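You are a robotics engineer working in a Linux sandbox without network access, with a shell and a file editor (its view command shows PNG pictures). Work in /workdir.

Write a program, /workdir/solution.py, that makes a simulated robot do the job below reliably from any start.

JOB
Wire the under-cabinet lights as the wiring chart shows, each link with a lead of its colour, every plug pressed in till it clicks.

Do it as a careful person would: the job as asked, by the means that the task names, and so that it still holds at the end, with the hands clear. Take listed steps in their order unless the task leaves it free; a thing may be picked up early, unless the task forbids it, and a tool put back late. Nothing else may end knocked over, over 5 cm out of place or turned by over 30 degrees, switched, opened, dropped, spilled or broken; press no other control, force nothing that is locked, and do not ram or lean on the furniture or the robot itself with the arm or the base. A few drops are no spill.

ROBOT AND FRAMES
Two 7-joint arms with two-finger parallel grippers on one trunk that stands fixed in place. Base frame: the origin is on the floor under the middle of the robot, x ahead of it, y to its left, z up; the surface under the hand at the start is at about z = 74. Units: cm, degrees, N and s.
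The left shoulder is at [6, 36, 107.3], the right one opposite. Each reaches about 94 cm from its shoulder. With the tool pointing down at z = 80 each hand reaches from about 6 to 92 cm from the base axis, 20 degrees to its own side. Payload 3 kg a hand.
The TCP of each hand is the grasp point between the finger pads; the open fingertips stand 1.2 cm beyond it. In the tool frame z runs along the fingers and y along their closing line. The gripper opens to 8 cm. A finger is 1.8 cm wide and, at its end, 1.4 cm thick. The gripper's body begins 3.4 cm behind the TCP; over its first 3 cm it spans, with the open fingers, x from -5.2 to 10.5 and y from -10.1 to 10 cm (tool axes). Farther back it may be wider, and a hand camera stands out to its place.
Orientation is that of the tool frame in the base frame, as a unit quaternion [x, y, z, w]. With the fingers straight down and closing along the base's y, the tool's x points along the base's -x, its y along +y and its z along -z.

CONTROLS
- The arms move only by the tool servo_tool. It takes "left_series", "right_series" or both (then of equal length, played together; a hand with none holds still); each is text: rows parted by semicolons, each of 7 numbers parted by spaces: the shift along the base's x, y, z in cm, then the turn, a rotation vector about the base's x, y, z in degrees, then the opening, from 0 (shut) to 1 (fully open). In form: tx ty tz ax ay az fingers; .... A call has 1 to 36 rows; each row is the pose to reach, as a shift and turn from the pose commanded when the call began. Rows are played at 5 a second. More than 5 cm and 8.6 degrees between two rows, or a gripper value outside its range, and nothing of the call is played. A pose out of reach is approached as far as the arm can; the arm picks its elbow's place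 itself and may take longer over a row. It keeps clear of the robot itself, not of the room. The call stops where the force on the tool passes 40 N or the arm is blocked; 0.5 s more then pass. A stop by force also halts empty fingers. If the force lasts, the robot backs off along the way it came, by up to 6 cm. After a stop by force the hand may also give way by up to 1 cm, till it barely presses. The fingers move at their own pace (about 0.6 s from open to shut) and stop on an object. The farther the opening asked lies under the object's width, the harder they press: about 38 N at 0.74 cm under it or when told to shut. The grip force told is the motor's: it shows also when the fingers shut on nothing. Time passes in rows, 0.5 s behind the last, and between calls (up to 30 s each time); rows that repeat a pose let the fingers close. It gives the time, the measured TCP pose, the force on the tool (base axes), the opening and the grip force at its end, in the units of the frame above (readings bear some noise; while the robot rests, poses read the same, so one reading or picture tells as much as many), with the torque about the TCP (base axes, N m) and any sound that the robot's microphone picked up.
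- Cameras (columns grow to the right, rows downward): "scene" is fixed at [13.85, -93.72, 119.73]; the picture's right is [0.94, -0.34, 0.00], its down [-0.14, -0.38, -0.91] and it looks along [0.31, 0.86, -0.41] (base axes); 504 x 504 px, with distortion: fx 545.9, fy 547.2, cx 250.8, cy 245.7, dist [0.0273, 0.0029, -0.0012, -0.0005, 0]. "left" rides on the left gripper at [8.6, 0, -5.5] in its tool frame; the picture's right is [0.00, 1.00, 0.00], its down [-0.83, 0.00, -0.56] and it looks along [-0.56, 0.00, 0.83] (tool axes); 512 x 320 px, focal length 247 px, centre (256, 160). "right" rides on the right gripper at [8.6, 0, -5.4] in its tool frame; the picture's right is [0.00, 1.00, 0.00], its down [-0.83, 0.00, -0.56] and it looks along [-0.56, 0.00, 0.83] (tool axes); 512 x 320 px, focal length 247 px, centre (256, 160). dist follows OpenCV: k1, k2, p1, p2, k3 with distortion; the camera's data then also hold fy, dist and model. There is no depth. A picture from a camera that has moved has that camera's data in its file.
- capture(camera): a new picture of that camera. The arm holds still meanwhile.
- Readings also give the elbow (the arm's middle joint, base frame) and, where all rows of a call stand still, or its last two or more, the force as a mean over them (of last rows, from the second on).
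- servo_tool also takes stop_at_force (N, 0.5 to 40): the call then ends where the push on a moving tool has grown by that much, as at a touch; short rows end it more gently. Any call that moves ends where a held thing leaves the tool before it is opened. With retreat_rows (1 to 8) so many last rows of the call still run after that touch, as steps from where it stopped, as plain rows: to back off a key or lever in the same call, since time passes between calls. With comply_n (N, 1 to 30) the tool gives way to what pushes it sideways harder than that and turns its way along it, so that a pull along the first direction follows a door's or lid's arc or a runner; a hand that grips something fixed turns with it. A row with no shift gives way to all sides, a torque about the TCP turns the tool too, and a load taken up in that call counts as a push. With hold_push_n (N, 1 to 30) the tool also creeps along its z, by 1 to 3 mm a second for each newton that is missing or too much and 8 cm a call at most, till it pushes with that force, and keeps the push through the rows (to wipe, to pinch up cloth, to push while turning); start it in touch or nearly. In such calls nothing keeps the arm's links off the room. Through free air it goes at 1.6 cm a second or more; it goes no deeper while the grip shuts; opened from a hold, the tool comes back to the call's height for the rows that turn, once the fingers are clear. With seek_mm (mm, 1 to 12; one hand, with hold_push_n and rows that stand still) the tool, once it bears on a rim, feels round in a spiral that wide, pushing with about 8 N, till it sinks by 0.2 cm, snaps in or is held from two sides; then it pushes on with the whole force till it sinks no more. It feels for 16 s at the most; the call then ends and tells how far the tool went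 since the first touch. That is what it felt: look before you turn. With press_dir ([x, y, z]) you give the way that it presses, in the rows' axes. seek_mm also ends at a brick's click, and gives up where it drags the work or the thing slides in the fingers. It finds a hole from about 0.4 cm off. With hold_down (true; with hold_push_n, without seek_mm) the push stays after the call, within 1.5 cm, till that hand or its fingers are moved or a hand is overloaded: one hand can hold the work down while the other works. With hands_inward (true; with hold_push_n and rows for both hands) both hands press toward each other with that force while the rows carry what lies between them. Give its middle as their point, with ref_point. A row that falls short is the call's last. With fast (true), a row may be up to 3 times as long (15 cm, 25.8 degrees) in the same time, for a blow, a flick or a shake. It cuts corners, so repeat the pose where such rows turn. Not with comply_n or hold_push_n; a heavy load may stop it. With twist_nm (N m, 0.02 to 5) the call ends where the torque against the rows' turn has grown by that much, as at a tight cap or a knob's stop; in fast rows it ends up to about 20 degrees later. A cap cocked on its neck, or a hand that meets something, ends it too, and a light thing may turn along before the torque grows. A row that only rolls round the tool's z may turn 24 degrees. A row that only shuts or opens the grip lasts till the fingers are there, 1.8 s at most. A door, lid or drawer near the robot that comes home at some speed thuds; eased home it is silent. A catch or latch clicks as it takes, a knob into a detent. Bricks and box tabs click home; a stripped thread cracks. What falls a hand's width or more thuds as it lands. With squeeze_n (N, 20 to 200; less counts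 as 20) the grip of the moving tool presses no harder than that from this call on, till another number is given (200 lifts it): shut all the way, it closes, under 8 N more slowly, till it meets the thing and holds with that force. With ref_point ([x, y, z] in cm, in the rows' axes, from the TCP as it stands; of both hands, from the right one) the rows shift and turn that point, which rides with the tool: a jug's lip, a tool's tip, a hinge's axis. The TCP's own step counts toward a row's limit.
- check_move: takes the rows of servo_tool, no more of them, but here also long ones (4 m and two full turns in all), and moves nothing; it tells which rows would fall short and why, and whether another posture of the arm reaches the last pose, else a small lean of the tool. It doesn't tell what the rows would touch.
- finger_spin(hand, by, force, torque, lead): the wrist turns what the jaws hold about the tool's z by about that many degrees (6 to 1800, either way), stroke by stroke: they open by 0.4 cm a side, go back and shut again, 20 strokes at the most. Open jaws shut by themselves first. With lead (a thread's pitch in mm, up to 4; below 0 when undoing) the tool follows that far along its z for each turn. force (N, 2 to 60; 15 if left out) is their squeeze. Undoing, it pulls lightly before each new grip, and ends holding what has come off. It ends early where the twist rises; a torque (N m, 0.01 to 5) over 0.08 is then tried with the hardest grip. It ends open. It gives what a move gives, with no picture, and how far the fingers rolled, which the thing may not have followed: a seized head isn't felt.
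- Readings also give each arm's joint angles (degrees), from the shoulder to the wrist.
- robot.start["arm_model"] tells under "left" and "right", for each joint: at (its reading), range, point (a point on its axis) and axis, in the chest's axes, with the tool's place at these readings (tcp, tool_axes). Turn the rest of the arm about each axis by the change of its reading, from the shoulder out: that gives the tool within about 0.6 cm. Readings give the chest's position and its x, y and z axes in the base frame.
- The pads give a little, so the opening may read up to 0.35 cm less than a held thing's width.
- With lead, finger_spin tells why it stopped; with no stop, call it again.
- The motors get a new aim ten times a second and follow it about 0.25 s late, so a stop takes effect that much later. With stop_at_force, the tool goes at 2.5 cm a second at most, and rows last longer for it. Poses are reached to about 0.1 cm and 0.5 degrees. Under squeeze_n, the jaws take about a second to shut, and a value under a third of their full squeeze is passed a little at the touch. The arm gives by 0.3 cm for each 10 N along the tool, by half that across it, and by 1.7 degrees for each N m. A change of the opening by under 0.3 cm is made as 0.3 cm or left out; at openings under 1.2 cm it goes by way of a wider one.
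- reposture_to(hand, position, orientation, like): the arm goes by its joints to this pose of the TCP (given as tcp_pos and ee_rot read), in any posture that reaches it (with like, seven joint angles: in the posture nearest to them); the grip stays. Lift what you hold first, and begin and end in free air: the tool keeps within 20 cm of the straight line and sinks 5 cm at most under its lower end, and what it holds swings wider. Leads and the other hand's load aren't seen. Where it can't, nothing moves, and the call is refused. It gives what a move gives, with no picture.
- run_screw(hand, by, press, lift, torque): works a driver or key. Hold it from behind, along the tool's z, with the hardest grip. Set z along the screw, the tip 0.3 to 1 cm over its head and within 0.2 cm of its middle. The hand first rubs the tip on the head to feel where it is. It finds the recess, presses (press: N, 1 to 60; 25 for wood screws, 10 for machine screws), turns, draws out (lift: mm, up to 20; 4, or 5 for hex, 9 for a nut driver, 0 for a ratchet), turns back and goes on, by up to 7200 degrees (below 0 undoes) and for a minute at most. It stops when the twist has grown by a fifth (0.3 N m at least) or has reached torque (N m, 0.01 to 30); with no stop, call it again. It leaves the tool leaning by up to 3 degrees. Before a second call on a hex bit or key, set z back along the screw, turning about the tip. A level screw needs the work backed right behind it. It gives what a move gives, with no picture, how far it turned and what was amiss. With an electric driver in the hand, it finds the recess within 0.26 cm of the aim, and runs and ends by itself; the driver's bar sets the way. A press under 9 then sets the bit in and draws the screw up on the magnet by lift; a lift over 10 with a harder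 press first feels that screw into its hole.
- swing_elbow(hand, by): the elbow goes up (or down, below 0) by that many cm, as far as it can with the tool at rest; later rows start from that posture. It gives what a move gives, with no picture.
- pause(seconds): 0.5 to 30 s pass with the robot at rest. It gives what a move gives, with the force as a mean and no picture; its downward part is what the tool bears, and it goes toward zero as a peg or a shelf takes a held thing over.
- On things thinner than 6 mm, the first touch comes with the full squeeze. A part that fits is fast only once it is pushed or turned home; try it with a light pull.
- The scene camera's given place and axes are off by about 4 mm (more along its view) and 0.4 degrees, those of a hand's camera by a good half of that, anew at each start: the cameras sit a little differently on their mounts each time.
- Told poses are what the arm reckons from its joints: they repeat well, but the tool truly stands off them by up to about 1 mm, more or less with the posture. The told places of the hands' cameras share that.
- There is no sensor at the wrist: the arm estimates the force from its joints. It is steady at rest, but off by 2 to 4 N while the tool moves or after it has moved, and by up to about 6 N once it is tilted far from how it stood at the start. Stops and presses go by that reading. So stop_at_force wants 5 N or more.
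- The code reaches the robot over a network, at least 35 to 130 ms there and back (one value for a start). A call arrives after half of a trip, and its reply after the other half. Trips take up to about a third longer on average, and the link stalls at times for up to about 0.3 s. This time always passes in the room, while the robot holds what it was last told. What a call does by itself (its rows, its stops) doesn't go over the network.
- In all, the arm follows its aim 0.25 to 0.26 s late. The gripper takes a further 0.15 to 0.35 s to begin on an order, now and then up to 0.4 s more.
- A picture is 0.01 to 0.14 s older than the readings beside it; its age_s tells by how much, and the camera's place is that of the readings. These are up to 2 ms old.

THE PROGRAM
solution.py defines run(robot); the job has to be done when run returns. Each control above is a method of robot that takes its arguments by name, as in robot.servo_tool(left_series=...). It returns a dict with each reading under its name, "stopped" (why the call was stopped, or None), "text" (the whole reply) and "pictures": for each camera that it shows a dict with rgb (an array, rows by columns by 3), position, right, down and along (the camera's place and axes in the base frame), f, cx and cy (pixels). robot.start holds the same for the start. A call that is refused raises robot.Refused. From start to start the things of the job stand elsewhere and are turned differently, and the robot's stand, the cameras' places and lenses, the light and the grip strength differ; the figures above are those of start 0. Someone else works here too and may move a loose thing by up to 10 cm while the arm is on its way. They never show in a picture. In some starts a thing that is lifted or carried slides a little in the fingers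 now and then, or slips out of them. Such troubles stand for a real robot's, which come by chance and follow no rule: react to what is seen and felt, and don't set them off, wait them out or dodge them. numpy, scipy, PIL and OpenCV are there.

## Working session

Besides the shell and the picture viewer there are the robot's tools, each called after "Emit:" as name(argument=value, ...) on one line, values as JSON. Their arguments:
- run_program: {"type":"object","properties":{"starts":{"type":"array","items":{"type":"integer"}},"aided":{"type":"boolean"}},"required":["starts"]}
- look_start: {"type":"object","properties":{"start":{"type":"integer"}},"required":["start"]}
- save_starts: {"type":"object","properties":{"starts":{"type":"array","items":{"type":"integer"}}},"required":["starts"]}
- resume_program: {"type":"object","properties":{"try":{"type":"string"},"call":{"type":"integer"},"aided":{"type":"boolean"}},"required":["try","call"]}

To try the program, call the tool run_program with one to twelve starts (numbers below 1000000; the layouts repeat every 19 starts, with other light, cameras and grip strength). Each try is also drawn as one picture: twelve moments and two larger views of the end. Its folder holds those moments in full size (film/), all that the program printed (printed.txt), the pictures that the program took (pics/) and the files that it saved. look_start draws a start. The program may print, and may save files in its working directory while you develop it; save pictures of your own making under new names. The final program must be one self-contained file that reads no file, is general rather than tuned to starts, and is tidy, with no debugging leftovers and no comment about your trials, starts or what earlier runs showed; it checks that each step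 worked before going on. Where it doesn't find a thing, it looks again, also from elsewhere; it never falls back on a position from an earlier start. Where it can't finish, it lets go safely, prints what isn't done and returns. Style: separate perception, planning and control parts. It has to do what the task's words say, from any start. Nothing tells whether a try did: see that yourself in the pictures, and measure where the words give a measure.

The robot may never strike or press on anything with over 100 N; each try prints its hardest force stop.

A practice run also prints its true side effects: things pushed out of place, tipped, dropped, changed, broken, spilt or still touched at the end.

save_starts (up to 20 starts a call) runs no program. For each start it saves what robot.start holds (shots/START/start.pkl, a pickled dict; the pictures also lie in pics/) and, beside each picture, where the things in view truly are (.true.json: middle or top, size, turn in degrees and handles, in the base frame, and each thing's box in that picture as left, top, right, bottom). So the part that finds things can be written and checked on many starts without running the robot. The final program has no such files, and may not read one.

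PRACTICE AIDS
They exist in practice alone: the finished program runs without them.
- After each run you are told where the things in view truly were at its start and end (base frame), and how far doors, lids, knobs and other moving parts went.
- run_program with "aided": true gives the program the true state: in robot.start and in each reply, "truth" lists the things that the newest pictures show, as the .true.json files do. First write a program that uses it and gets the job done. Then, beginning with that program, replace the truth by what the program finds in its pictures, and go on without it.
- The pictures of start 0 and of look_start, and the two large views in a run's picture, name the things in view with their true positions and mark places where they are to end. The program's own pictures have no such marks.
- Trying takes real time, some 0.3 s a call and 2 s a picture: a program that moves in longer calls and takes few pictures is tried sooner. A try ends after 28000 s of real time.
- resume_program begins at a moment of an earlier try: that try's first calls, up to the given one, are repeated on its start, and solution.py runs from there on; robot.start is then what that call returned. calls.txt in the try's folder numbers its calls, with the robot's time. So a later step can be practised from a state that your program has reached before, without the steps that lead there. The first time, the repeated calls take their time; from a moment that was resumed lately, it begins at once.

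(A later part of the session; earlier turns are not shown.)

Emit:
run_program(starts=[50,51,52,53,54,55,56,57,58,59,60,61], aided=true)

```text
start 50: the program ran to its end; ended at 661 s after 292 calls; force stops 0; side effects: none; picture: runs/015_start50/film.png
truly, at the start (base frame, cm): black link lead middle [31.1, 26.4, 74.3]; black barrel plug middle [37.9, 31.8, 74.6], turned -66.0 degrees; black barrel plug middle [39.8, 27.7, 74.6], turned -66.0 degrees; red link lead middle [37.9, 12.0, 74.3]; red barrel plug middle [44.4, 17.8, 74.6], turned -63.0 degrees; red barrel plug middle [46.5, 13.8, 74.6], turned -63.0 degrees; white link lead middle [43.5, 1.5, 74.3]; white barrel plug middle [50.5, 6.7, 74.6], turned -68.0 degrees; white barrel plug middle [52.2, 2.6, 74.6], turned -68.0 degrees; white link lead middle [37.7, -8.7, 74.3]; white barrel plug middle [44.5, -3.2, 74.6], turned -66.0 degrees; white barrel plug middle [46.3, -7.3, 74.6], turned -66.0 degrees; white link lead middle [43.0, -27.9, 74.3]; white barrel plug middle [51.6, -29.5, 74.6], turned -115.0 degrees; white barrel plug middle [49.7, -33.6, 74.6], turned -115.0 degrees; blue link lead middle [41.5, -18.7, 74.3]
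truly, at the end (base frame, cm): black link lead middle [58.3, 25.8, 87.8]; black barrel plug middle [58.9, 28.5, 80.2], turned 140.0 degrees; black barrel plug middle [58.8, 21.3, 79.9], turned 107.0 degrees; red link lead middle [59.1, 10.0, 88.0]; red barrel plug middle [58.8, 6.8, 79.9], turned 78.0 degrees; red barrel plug middle [58.9, 14.7, 79.8], turned -21.0 degrees; white link lead middle [63.5, -7.2, 83.9]; white barrel plug middle [58.9, -1.6, 79.8], turned 130.0 degrees; white barrel plug middle [66.8, -6.0, 79.3], turned 90.0 degrees; white link lead middle [64.3, 2.8, 82.7]; white barrel plug middle [67.0, 8.0, 79.3], turned 80.0 degrees; white barrel plug middle [58.8, 2.6, 79.9], turned -21.0 degrees; white link lead middle [59.5, -9.6, 87.1]; white barrel plug middle [58.9, -5.8, 79.8], turned 130.0 degrees; white barrel plug middle [58.9, -14.2, 79.2], turned 92.0 degrees; blue link lead middle [63.5, -30.1, 87.4]

start 51: the program ran to its end; ended at 729 s after 307 calls; force stops 0; side effects: none; picture: runs/015_start51/film.png
truly, at the start (base frame, cm): black link lead middle [35.4, 34.2, 74.3]; black barrel plug middle [43.4, 37.8, 74.6], turned -80.0 degrees; black barrel plug middle [44.1, 33.4, 74.6], turned -80.0 degrees; red link lead middle [33.6, 15.4, 74.3]; red barrel plug middle [40.7, 20.5, 74.6], turned -69.0 degrees; red barrel plug middle [42.3, 16.3, 74.6], turned -69.0 degrees; white link lead middle [44.1, 7.3, 74.3]; white barrel plug middle [52.4, 9.8, 74.6], turned -88.0 degrees; white barrel plug middle [52.6, 5.3, 74.6], turned -88.0 degrees; white link lead middle [43.1, -8.8, 74.3]; white barrel plug middle [51.8, -7.9, 74.6], turned -99.0 degrees; white barrel plug middle [51.1, -12.4, 74.6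], turned -99.0 degrees; white link lead middle [31.3, -24.7, 74.3]; white barrel plug middle [39.8, -22.8, 74.6], turned -92.0 degrees; white barrel plug middle [39.6, -27.3, 74.6], turned -92.0 degrees; blue link lead middle [30.8, -10.1, 74.3]
truly, at the end (base frame, cm): black link lead middle [59.9, 24.0, 88.2]; black barrel plug middle [58.9, 21.3, 79.8], turned 70.0 degrees; black barrel plug middle [58.9, 28.5, 80.2], turned 40.0 degrees; red link lead middle [59.9, 10.2, 87.9]; red barrel plug middle [58.9, 6.8, 79.8], turned 69.0 degrees; red barrel plug middle [58.9, 14.7, 79.8], turned 40.0 degrees; white link lead middle [63.4, -7.2, 83.2]; white barrel plug middle [58.8, -1.6, 79.9], turned 140.0 degrees; white barrel plug middle [66.9, -6.0, 79.2], turned 92.0 degrees; white link lead middle [64.6, 2.3, 83.1]; white barrel plug middle [66.9, 7.9, 79.3], turned 80.0 degrees; white barrel plug middle [58.8, 2.6, 79.9], turned -18.0 degrees; white link lead middle [59.5, -9.6, 87.1]; white barrel plug middle [58.9, -5.8, 79.8], turned 130.0 degrees; white barrel plug middle [58.9, -14.2, 79.2], turned 103.0 degrees; leg socket middle [35.5, -61.1, 76.3], turned -90.0 degrees

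start 52: the program ran to its end; ended at 801 s after 347 calls; force stops 0; side effects: none; picture: runs/015_start52/film.png
truly, at the start (base frame, cm): black link lead middle [38.2, 23.9, 74.3]; black barrel plug middle [46.4, 27.0, 74.6], turned -84.0 degrees; black barrel plug middle [46.9, 22.6, 74.6], turned -84.0 degrees; red link lead middle [25.7, 4.0, 74.3]; red barrel plug middle [34.0, 6.5, 74.6], turned -88.0 degrees; red barrel plug middle [34.1, 2.0, 74.6], turned -88.0 degrees; white link lead middle [32.7, -6.8, 74.3]; white barrel plug middle [41.3, -5.5, 74.6], turned -96.0 degrees; white barrel plug middle [40.9, -9.9, 74.6], turned -96.0 degrees; white link lead middle [34.4, -19.5, 74.5]; white barrel plug middle [41.7, -15.1, 74.6], turned -72.0 degrees; white barrel plug middle [43.1, -18.8, 74.7], turned -72.0 degrees; white link lead middle [38.3, -39.5, 74.3]; white barrel plug middle [46.8, -37.3, 74.6], turned -90.0 degrees; white barrel plug middle [46.8, -41.8, 74.6], turned -90.0 degrees; blue link lead middle [37.2, -25.4, 74.3]
truly, at the end (base frame, cm): black link lead middle [54.8, 14.1, 88.2]; black barrel plug middle [53.8, 11.3, 79.8], turned 71.0 degrees; black barrel plug middle [53.9, 18.5, 80.2], turned 50.0 degrees; red link lead middle [54.8, 0.2, 88.0]; red barrel plug middle [53.9, -3.2, 79.8], turned 80.0 degrees; red barrel plug middle [53.9, 4.7, 79.8], turned 41.0 degrees; white link lead middle [60.2, -4.4, 81.2]; white barrel plug middle [61.8, -2.0, 79.3], turned 81.0 degrees; white barrel plug middle [53.8, -7.4, 79.9], turned 41.0 degrees; white link lead middle [58.3, -17.4, 83.3]; white barrel plug middle [53.8, -11.7, 79.9], turned 130.0 degrees; white barrel plug middle [61.9, -16.0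, 79.3], turned 101.0 degrees; white link lead middle [54.4, -19.9, 87.1]; white barrel plug middle [53.9, -15.9, 79.9], turned 137.0 degrees; white barrel plug middle [53.9, -24.3, 79.2], turned 90.0 degrees; blue link lead middle [58.4, -39.9, 87.4]

start 53: the program ran to its end; ended at 1206 s after 556 calls; force stops 0; side effects: none; picture: runs/015_start53/film.png
truly, at the start (base frame, cm): black link lead middle [37.2, 40.4, 74.3]; black barrel plug middle [45.8, 41.9, 74.6], turned -95.0 degrees; black barrel plug middle [45.4, 37.4, 74.6], turned -95.0 degrees; red link lead middle [40.7, 25.7, 74.3]; red barrel plug middle [48.7, 29.1, 74.6], turned -82.0 degrees; red barrel plug middle [49.4, 24.6, 74.6], turned -82.0 degrees; white link lead middle [45.3, 14.1, 74.3]; white barrel plug middle [53.9, 15.4, 74.6], turned -96.0 degrees; white barrel plug middle [53.4, 10.9, 74.6], turned -96.0 degrees; white link lead middle [47.0, -3.5, 74.3]; white barrel plug middle [55.4, -1.0, 74.6], turned -88.0 degrees; white barrel plug middle [55.5, -5.5, 74.6], turned -88.0 degrees; white link lead middle [42.4, -18.0, 74.3]; white barrel plug middle [50.6, -21.1, 74.6], turned -125.0 degrees; white barrel plug middle [48.0, -24.8, 74.6], turned -125.0 degrees; blue link lead middle [47.1, -11.1, 74.3]
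truly, at the end (base frame, cm): black link lead middle [64.6, 29.3, 88.3]; black barrel plug middle [64.0, 26.4, 79.9], turned 99.0 degrees; black barrel plug middle [63.9, 33.5, 80.3], turned 40.0 degrees; red link lead middle [62.9, 17.1, 87.3]; red barrel plug middle [63.9, 19.7, 79.8], turned 150.0 degrees; red barrel plug middle [63.9, 11.9, 79.9], turned 109.0 degrees; white link lead middle [45.3, 14.1, 74.3]; white barrel plug middle [53.9, 15.4, 74.6], turned -96.0 degrees; white barrel plug middle [53.4, 10.9, 74.6], turned -96.0 degrees; white link lead middle [61.9, -1.4, 78.1]; white barrel plug middle [58.8, 2.9, 74.6], turned -26.0 degrees; white barrel plug middle [63.9, 3.4, 79.9], turned -82.0 degrees; white link lead middle [42.4, -18.1, 74.3]; white barrel plug middle [50.6, -21.2, 74.6], turned -124.0 degrees; white barrel plug middle [48.0, -24.8, 74.6], turned -125.0 degrees; blue link lead middle [68.5, -25.1, 87.4]
Not done: the white link between hub 2 and range IN.
Not done: the white link between hub 1 and sink IN.
Not done: the white link between hub 3 and nook IN.

start 54: the program ran to its end; ended at 2103 s after 1081 calls; force stops 2, the hardest at 50 N; side effects: none; picture: runs/015_start54/film.png
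truly, at the start (base frame, cm): black link lead middle [39.1, 24.0, 74.3]; black barrel plug middle [47.2, 27.1, 74.6], turned -84.0 degrees; black barrel plug middle [47.7, 22.6, 74.6], turned -84.0 degrees; red link lead middle [38.0, 11.1, 74.4]; red barrel plug middle [46.7, 11.7, 74.6], turned -101.0 degrees; red barrel plug middle [45.7, 7.3, 74.7], turned -101.0 degrees; white link lead middle [45.3, 6.5, 74.3]; white barrel plug middle [53.1, 10.3, 74.6], turned -79.0 degrees; white barrel plug middle [54.0, 5.9, 74.6], turned -79.0 degrees; white link lead middle [46.4, -0.3, 74.3]; white barrel plug middle [55.1, -0.8, 74.6], turned -108.0 degrees; white barrel plug middle [53.7, -5.1, 74.6], turned -108.0 degrees; white link lead middle [47.7, -40.4, 74.3]; white barrel plug middle [56.3, -39.0, 74.6], turned -95.0 degrees; white barrel plug middle [55.9, -43.4, 74.6], turned -95.0 degrees; blue link lead middle [35.5, -20.4, 74.3]
truly, at the end (base frame, cm): black link lead middle [62.8, 21.1, 87.8]; black barrel plug middle [63.9, 23.4, 80.3], turned 140.0 degrees; black barrel plug middle [63.9, 16.3, 79.8], turned 150.0 degrees; red link lead middle [61.4, 7.2, 81.2]; red barrel plug middle [63.9, 9.7, 79.9], turned -106.0 degrees; red barrel plug middle [55.9, 10.1, 75.0], turned -174.0 degrees; white link lead middle [70.2, 1.1, 81.5]; white barrel plug middle [71.9, 2.9, 79.4], turned 80.0 degrees; white barrel plug middle [63.9, -2.4, 79.9], turned 41.0 degrees; white link lead middle [69.1, -5.8, 84.5]; white barrel plug middle [71.9, -11.0, 79.3], turned 91.0 degrees; white barrel plug middle [63.9, -6.6, 79.9], turned 39.0 degrees; white link lead middle [63.6, -14.3, 87.2]; white barrel plug middle [63.9, -10.8, 79.8], turned 140.0 degrees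; white barrel plug middle [63.9, -19.2, 79.2], turned 100.0 degrees; blue link lead middle [69.5, -32.7, 85.1]
Not done: the red link between dimmer OUT and hub IN.

start 55: the program ran to its end; ended at 785 s after 353 calls; force stops 2, the hardest at 84 N; side effects: none; picture: runs/015_start55/film.png
truly, at the start (base frame, cm): black link lead middle [41.8, 37.4, 74.3]; black barrel plug middle [50.5, 37.5, 74.6], turned -105.0 degrees; black barrel plug middle [49.4, 33.1, 74.6], turned -105.0 degrees; red link lead middle [38.3, 22.7, 74.3]; red barrel plug middle [45.2, 28.0, 74.6], turned -67.0 degrees; red barrel plug middle [47.0, 23.9, 74.6], turned -67.0 degrees; white link lead middle [40.1, 13.4, 74.3]; white barrel plug middle [48.8, 13.9, 74.6], turned -101.0 degrees; white barrel plug middle [47.9, 9.5, 74.7], turned -101.0 degrees; white link lead middle [48.3, 10.1, 74.3]; white barrel plug middle [56.9, 8.4, 74.6], turned -115.0 degrees; white barrel plug middle [55.0, 4.4, 74.6], turned -115.0 degrees; white link lead middle [44.4, -29.6, 74.3]; white barrel plug middle [52.1, -25.6, 74.6], turned -78.0 degrees; white barrel plug middle [53.1, -30.0, 74.6], turned -77.0 degrees; blue link lead middle [39.7, -17.9, 74.3]
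truly, at the end (base frame, cm): black link lead middle [63.1, 30.7, 87.8]; black barrel plug middle [63.9, 33.4, 80.3], turned 150.0 degrees; black barrel plug middle [63.9, 26.3, 79.8], turned 101.0 degrees; red link lead middle [61.7, 16.5, 85.7]; red barrel plug middle [63.9, 19.7, 79.8], turned 151.0 degrees; red barrel plug middle [64.0, 11.8, 79.8], turned 89.0 degrees; white link lead middle [68.3, 13.5, 82.1]; white barrel plug middle [71.9, 13.0, 79.2], turned 80.0 degrees; white barrel plug middle [63.8, 7.5, 79.9], turned 140.0 degrees; white link lead middle [69.2, 4.5, 83.5]; white barrel plug middle [71.9, -1.0, 79.3], turned 90.0 degrees; white barrel plug middle [63.9, 3.4, 79.8], turned 49.0 degrees; white link lead middle [64.9, -4.6, 87.2]; white barrel plug middle [63.9, -0.8, 79.9], turned 130.0 degrees; white barrel plug middle [64.0, -9.2, 79.2], turned 109.0 degrees; blue link lead middle [68.6, -24.7, 87.3]

start 56: the program ran to its end; ended at 680 s after 304 calls; force stops 0; side effects: none; picture: runs/015_start56/film.png
truly, at the start (base frame, cm): black link lead middle [39.7, 26.1, 74.3]; black barrel plug middle [47.2, 30.6, 74.6], turned -74.0 degrees; black barrel plug middle [48.4, 26.3, 74.6], turned -74.0 degrees; red link lead middle [53.7, 19.1, 74.3]; red barrel plug middle [60.5, 24.5, 74.6], turned -66.0 degrees; red barrel plug middle [62.4, 20.3, 74.6], turned -66.0 degrees; white link lead middle [45.1, 8.5, 74.3]; white barrel plug middle [53.8, 8.3, 74.6], turned -106.0 degrees; white barrel plug middle [52.6, 4.0, 74.6], turned -106.0 degrees; white link lead middle [48.5, -3.9, 74.3]; white barrel plug middle [57.0, -5.6, 74.6], turned -116.0 degrees; white barrel plug middle [55.1, -9.6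, 74.6], turned -116.0 degrees; white link lead middle [48.9, -26.9, 74.3]; white barrel plug middle [57.3, -29.3, 74.6], turned -121.0 degrees; white barrel plug middle [55.0, -33.1, 74.6], turned -120.0 degrees; blue link lead middle [51.1, -16.6, 74.3]
truly, at the end (base frame, cm): black link lead middle [71.9, 24.8, 86.6]; black barrel plug middle [68.9, 28.5, 80.2], turned 140.0 degrees; black barrel plug middle [68.9, 21.2, 79.8], turned 60.0 degrees; red link lead middle [68.5, 11.2, 87.4]; red barrel plug middle [68.9, 14.7, 79.8], turned 151.0 degrees; red barrel plug middle [68.9, 6.8, 79.8], turned 91.0 degrees; white link lead middle [75.4, 4.4, 81.8]; white barrel plug middle [76.8, 8.0, 79.3], turned 80.0 degrees; white barrel plug middle [68.8, 2.6, 79.9], turned 51.0 degrees; white link lead middle [73.3, -7.1, 83.1]; white barrel plug middle [68.9, -1.6, 79.8], turned 161.0 degrees; white barrel plug middle [76.9, -6.0, 79.2], turned 91.0 degrees; white link lead middle [69.6, -9.6, 87.1]; white barrel plug middle [68.9, -5.9, 79.8], turned 130.0 degrees; white barrel plug middle [68.8, -14.1, 79.3], turned 86.0 degrees; blue link lead middle [74.1, -27.7, 85.5]

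start 57: the program ran to its end; ended at 832 s after 366 calls; force stops 0; side effects: none; picture: runs/015_start57/film.png
truly, at the start (base frame, cm): black link lead middle [31.7, 18.5, 74.3]; black barrel plug middle [37.2, 25.3, 74.6], turned -54.0 degrees; black barrel plug middle [39.8, 21.6, 74.6], turned -54.0 degrees; red link lead middle [30.0, 6.7, 74.3]; red barrel plug middle [38.6, 7.8, 74.6], turned -97.0 degrees; red barrel plug middle [38.1, 3.4, 74.6], turned -97.0 degrees; white link lead middle [31.4, -2.5, 74.3]; white barrel plug middle [39.8, -5.0, 74.6], turned -121.0 degrees; white barrel plug middle [37.5, -8.8, 74.6], turned -121.0 degrees; white link lead middle [35.5, -18.9, 74.3]; white barrel plug middle [44.0, -16.8, 74.6], turned -91.0 degrees; white barrel plug middle [43.9, -21.3, 74.6], turned -91.0 degrees; white link lead middle [34.2, -43.2, 74.3]; white barrel plug middle [43.0, -42.8, 74.6], turned -102.0 degrees; white barrel plug middle [42.0, -47.2, 74.6], turned -102.0 degrees; blue link lead middle [38.9, -32.1, 74.3]
truly, at the end (base frame, cm): black link lead middle [54.8, 14.2, 88.2]; black barrel plug middle [53.8, 11.3, 79.8], turned 69.0 degrees; black barrel plug middle [53.9, 18.5, 80.2], turned 50.0 degrees; red link lead middle [54.9, 0.3, 88.0]; red barrel plug middle [53.9, -3.2, 79.9], turned 89.0 degrees; red barrel plug middle [53.9, 4.8, 79.9], turned 40.0 degrees; white link lead middle [59.3, -2.6, 81.3]; white barrel plug middle [61.9, -2.0, 79.2], turned 101.0 degrees; white barrel plug middle [53.9, -7.4, 79.9], turned 11.0 degrees; white link lead middle [58.5, -17.3, 83.9]; white barrel plug middle [53.9, -11.6, 79.8], turned 130.0 degrees; white barrel plug middle [61.9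, -16.0, 79.2], turned 90.0 degrees; white link lead middle [55.5, -20.7, 86.3]; white barrel plug middle [53.8, -24.2, 79.3], turned -168.0 degrees; white barrel plug middle [53.9, -15.8, 79.8], turned 141.0 degrees; blue link lead middle [58.7, -39.6, 87.3]

start 58: the program ran to its end; ended at 668 s after 289 calls; force stops 0; side effects: none; picture: runs/015_start58/film.png
truly, at the start (base frame, cm): black link lead middle [43.3, 40.5, 74.3]; black barrel plug middle [51.8, 38.2, 74.6], turned -120.0 degrees; black barrel plug middle [49.5, 34.3, 74.6], turned -120.0 degrees; red link lead middle [40.3, 23.2, 74.3]; red barrel plug middle [49.0, 22.8, 74.6], turned -108.0 degrees; red barrel plug middle [47.6, 18.5, 74.6], turned -108.0 degrees; white link lead middle [41.1, 3.6, 74.3]; white barrel plug middle [46.5, 10.5, 74.6], turned -53.0 degrees; white barrel plug middle [49.2, 6.9, 74.6], turned -53.0 degrees; white link lead middle [39.7, -4.8, 74.3]; white barrel plug middle [47.9, -2.3, 74.6], turned -85.0 degrees; white barrel plug middle [48.3, -6.8, 74.6], turned -85.0 degrees; white link lead middle [37.4, -27.5, 74.3]; white barrel plug middle [45.0, -23.3, 74.6], turned -76.0 degrees; white barrel plug middle [46.1, -27.7, 74.6], turned -76.0 degrees; blue link lead middle [30.6, -11.8, 74.3]
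truly, at the end (base frame, cm): black link lead middle [60.1, 30.4, 87.6]; black barrel plug middle [58.9, 33.4, 80.3], turned 139.0 degrees; black barrel plug middle [58.9, 26.4, 79.9], turned 70.0 degrees; red link lead middle [58.8, 16.4, 87.5]; red barrel plug middle [58.9, 19.7, 79.8], turned 150.0 degrees; red barrel plug middle [58.9, 11.8, 79.8], turned 90.0 degrees; white link lead middle [63.4, -2.2, 83.6]; white barrel plug middle [58.9, 3.4, 79.8], turned 131.0 degrees; white barrel plug middle [66.8, -1.0, 79.3], turned 91.0 degrees; white link lead middle [64.5, 7.9, 82.8]; white barrel plug middle [67.0, 13.0, 79.3], turned 78.0 degrees; white barrel plug middle [58.8, 7.7, 79.9], turned 40.0 degrees; white link lead middle [59.1, -4.5, 87.2]; white barrel plug middle [58.9, -0.8, 79.8], turned 141.0 degrees; white barrel plug middle [59.0, -9.2, 79.3], turned 101.0 degrees; blue link lead middle [63.3, -25.3, 87.4]

start 59: the program ran to its end; ended at 769 s after 309 calls; force stops 0; side effects: none; picture: runs/015_start59/film.png
truly, at the start (base frame, cm): black link lead middle [33.5, 29.3, 74.3]; black barrel plug middle [42.2, 28.7, 74.6], turned -109.0 degrees; black barrel plug middle [40.7, 24.4, 74.6], turned -109.0 degrees; red link lead middle [41.1, 11.1, 74.3]; red barrel plug middle [49.2, 14.4, 74.6], turned -83.0 degrees; red barrel plug middle [49.8, 9.9, 74.6], turned -83.0 degrees; white link lead middle [40.8, 3.3, 74.3]; white barrel plug middle [49.5, 2.9, 74.6], turned -107.0 degrees; white barrel plug middle [48.2, -1.4, 74.6], turned -107.0 degrees; white link lead middle [49.1, -6.0, 74.3]; white barrel plug middle [57.5, -3.6, 74.6], turned -89.0 degrees; white barrel plug middle [57.6, -8.1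, 74.6], turned -89.0 degrees; white link lead middle [39.0, -33.4, 74.3]; white barrel plug middle [46.4, -28.6, 74.6], turned -72.0 degrees; white barrel plug middle [47.8, -32.9, 74.6], turned -72.0 degrees; blue link lead middle [36.0, -16.9, 74.3]
truly, at the end (base frame, cm): black link lead middle [65.5, 20.2, 87.5]; black barrel plug middle [64.0, 23.5, 80.3], turned 118.0 degrees; black barrel plug middle [63.9, 16.3, 79.8], turned 91.0 degrees; red link lead middle [65.2, 5.3, 87.9]; red barrel plug middle [63.9, 1.9, 79.9], turned 69.0 degrees; red barrel plug middle [63.9, 9.7, 79.8], turned 50.0 degrees; white link lead middle [70.2, 0.2, 81.2]; white barrel plug middle [72.0, 3.0, 79.3], turned 80.0 degrees; white barrel plug middle [63.8, -2.4, 79.9], turned 40.0 degrees; white link lead middle [70.4, -6.1, 83.9]; white barrel plug middle [71.9, -11.0, 79.2], turned 81.0 degrees; white barrel plug middle [63.9, -6.6, 79.8], turned 30.0 degrees; white link lead middle [63.8, -14.4, 87.2]; white barrel plug middle [63.9, -10.8, 79.8], turned 129.0 degrees; white barrel plug middle [63.9, -19.2, 79.2], turned 101.0 degrees; blue link lead middle [69.4, -32.9, 85.3]

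start 60: the program ran to its end; ended at 645 s after 292 calls; force stops 0; side effects: none; picture: runs/015_start60/film.png
truly, at the start (base frame, cm): black link lead middle [39.9, 33.9, 74.3]; black barrel plug middle [48.7, 33.9, 74.6], turned -105.0 degrees; black barrel plug middle [47.5, 29.5, 74.6], turned -105.0 degrees; red link lead middle [45.5, 22.7, 74.3]; red barrel plug middle [54.2, 22.7, 74.6], turned -105.0 degrees; red barrel plug middle [53.0, 18.3, 74.6], turned -105.0 degrees; white link lead middle [50.8, 8.2, 74.3]; white barrel plug middle [59.1, 10.9, 74.6], turned -87.0 degrees; white barrel plug middle [59.3, 6.4, 74.6], turned -87.0 degrees; white link lead middle [51.1, -12.1, 74.3]; white barrel plug middle [58.0, -6.8, 74.6], turned -67.0 degrees; white barrel plug middle [59.7, -10.9, 74.6], turned -67.0 degrees; white link lead middle [43.6, -24.8, 74.3]; white barrel plug middle [52.2, -23.1, 74.6], turned -93.0 degrees; white barrel plug middle [51.9, -27.6, 74.6], turned -93.0 degrees; blue link lead middle [50.3, -21.3, 74.3]
truly, at the end (base frame, cm): black link lead middle [69.7, 24.1, 88.3]; black barrel plug middle [68.9, 21.3, 79.8], turned 90.0 degrees; black barrel plug middle [68.9, 28.5, 80.2], turned 40.0 degrees; red link lead middle [67.7, 12.0, 87.2]; red barrel plug middle [68.9, 14.7, 79.8], turned 151.0 degrees; red barrel plug middle [68.8, 6.8, 79.9], turned 91.0 degrees; white link lead middle [75.2, 6.2, 81.6]; white barrel plug middle [76.9, 8.0, 79.2], turned 80.0 degrees; white barrel plug middle [68.9, 2.6, 79.8], turned 49.0 degrees; white link lead middle [74.1, -0.7, 84.5]; white barrel plug middle [76.9, -6.0, 79.2], turned 91.0 degrees; white barrel plug middle [68.8, -1.7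, 79.9], turned 30.0 degrees; white link lead middle [70.0, -9.9, 87.0]; white barrel plug middle [68.9, -5.9, 79.8], turned 130.0 degrees; white barrel plug middle [68.9, -14.2, 79.2], turned 88.0 degrees; blue link lead middle [75.4, -28.4, 84.7]

start 61: the program ran to its end; ended at 662 s after 308 calls; force stops 0; side effects: none; picture: runs/015_start61/film.png
truly, at the start (base frame, cm): black link lead middle [51.8, 34.7, 74.3]; black barrel plug middle [60.5, 35.4, 74.6], turned -100.0 degrees; black barrel plug middle [59.7, 31.0, 74.6], turned -100.0 degrees; red link lead middle [52.3, 15.1, 74.5]; red barrel plug middle [61.0, 17.2, 74.6], turned -91.0 degrees; red barrel plug middle [60.5, 12.1, 74.7], turned -94.0 degrees; white link lead middle [53.1, 10.1, 74.3]; white barrel plug middle [61.5, 7.6, 74.6], turned -121.0 degrees; white barrel plug middle [59.1, 3.8, 74.6], turned -122.0 degrees; white link lead middle [50.7, -11.6, 74.3]; white barrel plug middle [59.4, -10.5, 74.6], turned -97.0 degrees; white barrel plug middle [58.8, -14.9, 74.6], turned -97.0 degrees; white link lead middle [44.9, -41.8, 74.3]; white barrel plug middle [50.6, -35.2, 74.6], turned -56.0 degrees; white barrel plug middle [53.1, -39.0, 74.6], turned -56.0 degrees; blue link lead middle [50.8, -25.0, 74.3]
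truly, at the end (base frame, cm): black link lead middle [71.0, 20.1, 87.1]; black barrel plug middle [68.9, 23.5, 80.2], turned 121.0 degrees; black barrel plug middle [68.9, 16.3, 79.8], turned 70.0 degrees; red link lead middle [67.8, 6.8, 87.3]; red barrel plug middle [68.9, 9.6, 79.9], turned 151.0 degrees; red barrel plug middle [68.8, 1.8, 79.9], turned 70.0 degrees; white link lead middle [74.9, 1.3, 81.6]; white barrel plug middle [76.9, 3.0, 79.2], turned 81.0 degrees; white barrel plug middle [68.9, -2.4, 79.8], turned 49.0 degrees; white link lead middle [75.0, -5.8, 82.7]; white barrel plug middle [76.9, -11.0, 79.3], turned 90.0 degrees; leg socket middle [45.5, -66.1, 76.3], turned -90.0 degrees; leg socket middle [45.5, -77.6, 76.3], turned -90.0 degrees; leg socket middle [54.3, -66.1, 76.3], turned -90.0 degrees; leg socket middle [54.3, -77.6, 76.3], turned -90.0 degrees
```

```bash
cd /workdir; for s in 50 51 52 53 54 55 56 57 58 59 60 61; do echo "--- $s: $(grep -c '^=====' runs/015_start$s/trace.txt) steps; $(grep -h '^SETBACK\|^TURN\|^LAY\|^Traceback' runs/015_start$s/trace.txt | cut -c1-50 | tr '\n' '|')"; done; cat dev/tr.py; grep -v "^  " runs/015_start53/trace.txt | cut -c1-260 | head -60
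```

```text
--- 50: 12 steps; 
--- 51: 12 steps; 
--- 52: 13 steps; SETBACK the plug does not go home|
--- 53: 19 steps; TURN [-0.79 -0.62  0.  ]|SETBACK the left hand did not arrive: it fell shor|TURN [-0.93  0.37  0.  ]|TURN [-0.79 -0.62  0.  ]|TURN [-0.83 -0.56  0.  ]|TURN [-0.99 -0.16  0.  ]|TURN [-0.86  0.52  0.  ]|TURN [-1.   -0.07  0.  ]|TURN [-0.93  0.36  0.  ]|TURN [-0.95 -0.33  0.  ]|TURN [-0.99  0.1   0.  ]|TURN [-0.95 -0.33  0.  ]|
--- 54: 38 steps; SETBACK the plug is no longer where it was|SETBACK the right hand did not arrive: it fell sho|LAY OUT [[-8.2, 10.1, 0.6], [-10.9, 7.4, 1.3], [-1|LAY OUT [[-10.9, 5.3, 0.6], [-13.3, 2.1, 0.5], [-1|LAY OUT [[-11.3, -8.8, 0.4], [-15.2, -7.7, 0.5], [|LAY OUT [[-9.4, -8.4, 0.5], [-13.4, -8.3, 0.7], [-|TURN [-0.73 -0.68  0.  ]|TURN [-0.87 -0.48  0.  ]|TURN [-0.88 -0.47  0.  ]|TURN [-0.89 -0.45  0.  ]|TURN [-0.89 -0.45  0.  ]|TURN [-0.9  -0.44  0.  ]|TURN [-0.9  -0.44  0.  ]|SETBACK the left arm did not reach its new posture|TURN [-0.72  0.69  0.  ]|TURN [-0.72  0.69  0.  ]|TURN [-0.72  0.69  0.  ]|TURN [-0.72  0.69  0.  ]|TURN [-0.94  0.34  0.  ]|TURN [-0.77 -0.64  0.  ]|TURN [-1.   -0.02  0.  ]|TURN [-0.89  0.45  0.  ]|TURN [-1.   -0.03  0.  ]|TURN [-1.   -0.02  0.  ]|TURN [-0.74 -0.67  0.  ]|TURN [-0.99 -0.12  0.  ]|
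--- 55: 13 steps; SETBACK the right hand did not arrive: it fell sho|
--- 56: 12 steps; 
--- 57: 14 steps; TURN [-0.74 -0.67  0.  ]|SETBACK the left hand did not arrive: it fell shor|
--- 58: 12 steps; 
--- 59: 12 steps; 
--- 60: 12 steps; 
--- 61: 12 steps; 
import sys,re
# compact trace: python dev/tr.py RUN [from_call] [to_call]
lo=int(sys.argv[2]) if len(sys.argv)>2 else 0; hi=int(sys.argv[3]) if len(sys.argv)>3 else 1e9
n=0; cap=None; prev=''
for l in open(f'/workdir/runs/{sys.argv[1]}/trace.txt'):
    l=l.rstrip(); m=re.match(r'  (\d+) ',l)
    if m: n=int(m.group(1))
    c=re.search(r'capture \w+ #(\d+)',l)
    if c: cap=c.group(1)
    if lo<=n<=hi:
        if not m:
            if not l.startswith(('inspect','loose')) or 'all' in sys.argv: print(f'[{n} #{cap}]',l[:230])
        elif "stop_at_force': 8" in prev and "4 rows'}" in l: print(f'[{n}] closed w',re.search(r' w (\S+)',l).group(1))
        elif ('STOP' in l and 'seek_mm' not in l) or 'leant' in l or 'pop' in l or 'thud' in l or 'fall short' in l: print(f'[{n}]',re.sub(r'; the commanded.*?one','',l[l.find('STOP') if 'STOP' in l else l.find('}'):])[:170])
    prev=l
board [60.13  5.94 74.17 -0.08] 26 28 {'left': array([-0.14, -0.12,  0.18, -0.12,  0.02, -0.07]), 'right': array([ 0.05, -0.2 ,  0.16,  0.01,  0.07,  0.01])}
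loose [('white', [48.2, -24.7], 0.99), ('white', [50.8, -21.1], 0.99), ('white', [55.5, -5.4], 0.99), ('white', [55.5, -0.8], 0.99), ('red', [49.2, 24.4], 0.98), ('blue', [55.9, -11.7], 0.96), ('red', [48.7, 28.8], 0.96), ('black', [45.7, 37.4], 0.94), ('white
===== ('white', 'hub 2', 'range IN') 0
transfer right 2.63 slant -58 offset -0.93 droll 0 grasp z [ 0.53  0.04 -0.85] end z [ 0.55 -0.65 -0.53] 49 goal y [-0.77 -0.64  0.  ]
hover [-0.1  -0.15 -0.  ] [ 0.   -0.03  0.  ] 0.86 0.86 1.0
truth white barrel plug [55.5, -5.5, 74.6] yaw -88.0 tilt 90 | err [-0.17 -0.02  0.22] mine az 2 tilt 90
seek 0.0 [-0.12  0.04 -2.87] radial -0.11 w 1.22 True True
===== ('white', 'hub 2', 'range IN') 0
loose [('white', [48.2, -24.7], 0.99), ('white', [50.8, -21.1], 0.99), ('white', [53.7, 11.2], 0.99), ('red', [49.2, 24.4], 0.98), ('blue', [55.9, -11.7], 0.96), ('red', [48.7, 28.8], 0.96), ('black', [45.7, 37.4], 0.94), ('white', [53.9, 15.5], 0.91), ('blue'
free [([-2.4, -7.4, 1.5], [-0.57, 0.54, -0.62], 52, 0.99), ([-6.7, 5.0, 0.7], [1.0, -0.09, 0.01], 3, 0.98), ([-6.2, 9.5, 0.7], [0.99, -0.11, 0.03], -7, 0.94), ([-12.2, -18.9, 6.3], [-0.36, 0.85, 0.39], 39, 0.67)]
truth white barrel plug [57.7, -1.5, 75.6] yaw 70.0 tilt 51 | err [0.07 0.03 0.15] mine az 136 tilt 52
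TURN [-0.79 -0.62  0.  ]
transfer left 2.05 slant 34 offset 0.93 droll 180 grasp z [ 0.34 -0.44 -0.83] end z [-0.21 -0.52 -0.83] 19 goal y [-0.93  0.37  0.  ]
===== ('white', 'hub 2', 'range IN') 1
loose [('white', [48.2, -24.7], 0.99), ('white', [50.8, -21.1], 0.99), ('white', [53.5, 11.1], 0.99), ('red', [49.2, 24.4], 0.98), ('blue', [55.9, -11.7], 0.96), ('red', [48.7, 28.8], 0.96), ('black', [45.7, 37.4], 0.94), ('white', [53.9, 15.5], 0.91), ('blue'
free [([-6.6, 4.9, 0.7], [0.99, -0.1, 0.01], 3, 0.97), ([-6.2, 9.4, 0.7], [0.99, -0.12, 0.04], -7, 0.94), ([-4.0, -4.3, 1.8], [0.05, -0.69, -0.73], 24, 0.86), ([-12.2, -18.9, 6.3], [-0.31, 0.86, 0.4], 39, 0.63)]
truth white barrel plug [56.1, 1.7, 75.8] yaw -15.0 tilt 42 | err [0.04 0.02 0.27] mine az -86 tilt 43
transfer left 2.41 slant 34 offset 0.93 droll 165 grasp z [ 0.37 -0.23 -0.9 ] end z [ 0.55  0.1  -0.83] 45 goal y [ 0.42 -0.91  0.  ]
hover [0.01 0.01 0.05] [ 0.  0. -0.] 0.89 0.99 1.0
truth white barrel plug [56.1, 1.7, 75.8] yaw -15.0 tilt 42 | err [0.05 0.03 0.31] mine az -85 tilt 43
seek 0.0 [-0.44 -0.05 -3.15] radial 0.44 w 1.19 True False
rock 0.0 False
rock 10.0 False
rock 15.0 False
rock 0.0 False
SETBACK the left hand did not arrive: it fell short
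===== ('white', 'hub 2', 'range IN') 2
loose [('white', [48.2, -24.7], 0.99), ('white', [50.8, -21.1], 0.99), ('white', [53.8, 11.1], 0.99), ('white', [59.3, -1.1], 0.99), ('red', [49.2, 24.4], 0.98), ('blue', [55.9, -11.7], 0.96), ('red', [48.7, 28.8], 0.96), ('black', [45.7, 37.4], 0.94), ('white
free [([-0.9, -7.2, 1.0], [0.0, 0.99, -0.11], -18, 0.99), ([-6.7, 5.0, 0.6], [1.0, -0.1, 0.0], 2, 0.98), ([-6.2, 9.4, 0.7], [0.99, -0.11, 0.03], -6, 0.95), ([-12.1, -19.2, 6.0], [-0.39, 0.84, 0.37], 40, 0.64), ([0.8, -2.4, 11.3], [-0.6, 0.14, 0.79], -16, 0.54)
loose [('white', [48.2, -24.7], 0.99), ('white', [50.8, -21.1], 0.99), ('white', [53.8, 11.1], 0.99), ('white', [59.3, -1.1], 0.98), ('red', [49.2, 24.4], 0.98), ('blue', [55.9, -11.7], 0.96), ('red', [48.7, 28.8], 0.96), ('black', [45.7, 37.4], 0.94), ('white
free [([-0.9, -7.1, 1.2], [-0.02, 1.0, -0.04], -12, 0.99), ([-6.1, 9.4, 0.7], [0.99, -0.11, 0.01], 1, 0.96), ([-6.6, 5.0, 0.7], [1.0, -0.1, -0.01], 2, 0.88)]
TURN [-0.93  0.37  0.  ]
transfer right 2.67 slant 34 offset 0.93 droll 0 grasp z [ 0.21  0.52 -0.83] end z [-0.03  0.56 -0.83] 23 goal y [-1.   -0.05  0.  ]
===== ('white', 'hub 2', 'range IN') 3
loose [('white', [48.2, -24.7], 0.99), ('white', [50.8, -21.1], 0.99), ('white', [53.6, 11.1], 0.99), ('red', [49.2, 24.4], 0.98), ('blue', [55.9, -11.7], 0.96), ('red', [48.7, 28.8], 0.96), ('black', [45.7, 37.4], 0.94), ('white', [58.8, -0.3], 0.93), ('white
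free [([-1.3, -6.5, 0.9], [-0.4, 0.86, -0.32], 4, 0.99), ([-6.7, 5.0, 0.6], [1.0, -0.09, 0.01], 3, 0.98), ([-6.2, 9.5, 0.6], [0.99, -0.12, 0.05], -8, 0.94)]
truth white barrel plug [58.8, -0.6, 75.1] yaw 25.0 tilt 71 | err [ 0.08 -0.09  0.04] mine az 115 tilt 71
TURN [-0.79 -0.62  0.  ]
transfer right 2.36 slant 34 offset 0.93 droll 0 grasp z [-0.34  0.44 -0.83] end z [ 0.02  0.56 -0.83] 19 goal y [-1.    0.03  0.  ]
===== ('white', 'hub 2', 'range IN') 4
loose [('white', [48.2, -24.7], 0.99), ('white', [50.8, -21.1], 0.99), ('white', [53.4, 11.2], 0.99), ('red', [49.2, 24.4], 0.98), ('white', [59.2, 0.4], 0.96), ('blue', [55.9, -11.7], 0.96), ('red', [48.7, 28.8], 0.96), ('black', [45.7, 37.4], 0.94), ('white'
free [([-1.0, -5.8, 0.9], [-0.13, 0.95, -0.29], -3, 0.99), ([-6.7, 5.0, 0.7], [0.99, -0.12, 0.05], -14, 0.98), ([-6.2, 9.5, 0.7], [0.99, -0.12, 0.04], -7, 0.92), ([3.8, -2.5, 5.9], [0.03, 0.0, 1.0], 179, 0.73), ([-12.4, -18.6, 6.5], [-0.29, 0.86, 0.41], 39, 0.
truth white barrel plug [59.1, 0.1, 75.0] yaw 9.0 tilt 75 | err [ 0.06 -0.08  0.09] mine az 98 tilt 73
TURN [-0.83 -0.56  0.  ]
transfer left 3.31 slant 34 offset 0.55 droll 135 grasp z [-0.11 -0.55 -0.83] end z [-0.33 -0.45 -0.83] 18 goal y [-0.99 -0.16  0.  ]
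===== ('white', 'hub 2', 'range IN') 5
loose [('white', [48.2, -24.7], 0.99), ('white', [50.8, -21.1], 0.99), ('white', [53.6, 11.1], 0.99), ('white', [59.4, 0.3], 0.98), ('red', [49.2, 24.4], 0.98), ('blue', [55.9, -11.7], 0.96), ('red', [48.7, 28.8], 0.96), ('black', [45.7, 37.4], 0.94), ('white'
free [([-0.8, -5.9, 0.9], [0.04, 0.98, -0.22], -7, 0.99), ([-6.6, 5.0, 0.6], [1.0, -0.1, 0.01], 4, 0.98), ([-6.1, 9.5, 0.6], [0.99, -0.11, 0.03], -6, 0.93), ([-12.4, -18.5, 6.6], [-0.33, 0.85, 0.41], 41, 0.6), ([2.8, -2.6, 8.4], [-0.66, 0.01, 0.75], 10, 0.5)]
loose [('white', [48.2, -24.7], 0.99), ('white', [50.8, -21.1], 0.99), ('white', [53.6, 11.1], 0.99), ('white', [59.3, 0.4], 0.98), ('red', [49.2, 24.4], 0.98), ('blue', [55.9, -11.7], 0.96), ('red', [48.7, 28.8], 0.96), ('black', [45.7, 37.4], 0.94), ('white'
free [([-0.8, -5.9, 1.0], [0.02, 0.99, -0.16], 2, 0.99), ([-6.2, 9.5, 0.6], [1.0, -0.08, -0.01], -13, 0.99), ([-6.6, 5.0, 0.7], [1.0, -0.08, -0.01], -9, 0.98)]
TURN [-0.99 -0.16  0.  ]
transfer right 2.65 slant 34 offset 0.93 droll 0 grasp z [-0.09  0.55 -0.83] end z [ 0.29  0.48 -0.83] 17 goal y [-0.86  0.52  0.  ]
===== ('red', 'dimmer OUT', 'hub IN') 0
loose [('white', [50.8, -21.1], 0.99), ('white', [48.1, -24.6], 0.99), ('white', [53.6, 11.1], 0.99), ('white', [54.0, 15.5], 0.99), ('red', [49.4, 24.5], 0.98), ('red', [48.8, 28.9], 0.98), ('blue', [54.5, -15.9], 0.96), ('blue', [56.0, -11.7], 0.96), ('white
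transfer right 2.05 slant 40 offset 0.93 droll 0 grasp z [ 0.76  0.06 -0.64] end z [ 0.32  0.56 -0.77] 55 goal y [-0.87  0.5   0.  ]
hover [-0.1   0.07 -0.  ] [-0.01  0.05  0.  ] 0.99 0.99 1.0
truth red barrel plug [48.7, 29.1, 74.6] yaw -82.0 tilt 90 | err [-0.09 -0.15  0.22] mine az 7 tilt 90
seek 0.0 [-0.18  0.05 -2.92] radial 0.05 w 1.22 True True
===== ('red', 'dimmer OUT', 'hub IN') 0
loose [('white', [54.1, 15.4], 0.99), ('white', [53.7, 10.9], 0.99), ('white', [50.8, -21.1], 0.99), ('white', [48.1, -24.6], 0.99), ('blue', [54.5, -15.9], 0.96), ('blue', [56.0, -11.7], 0.96), ('white', [58.3, 2.4], 0.95), ('black', [45.7, 37.5], 0.93), ('bl
```

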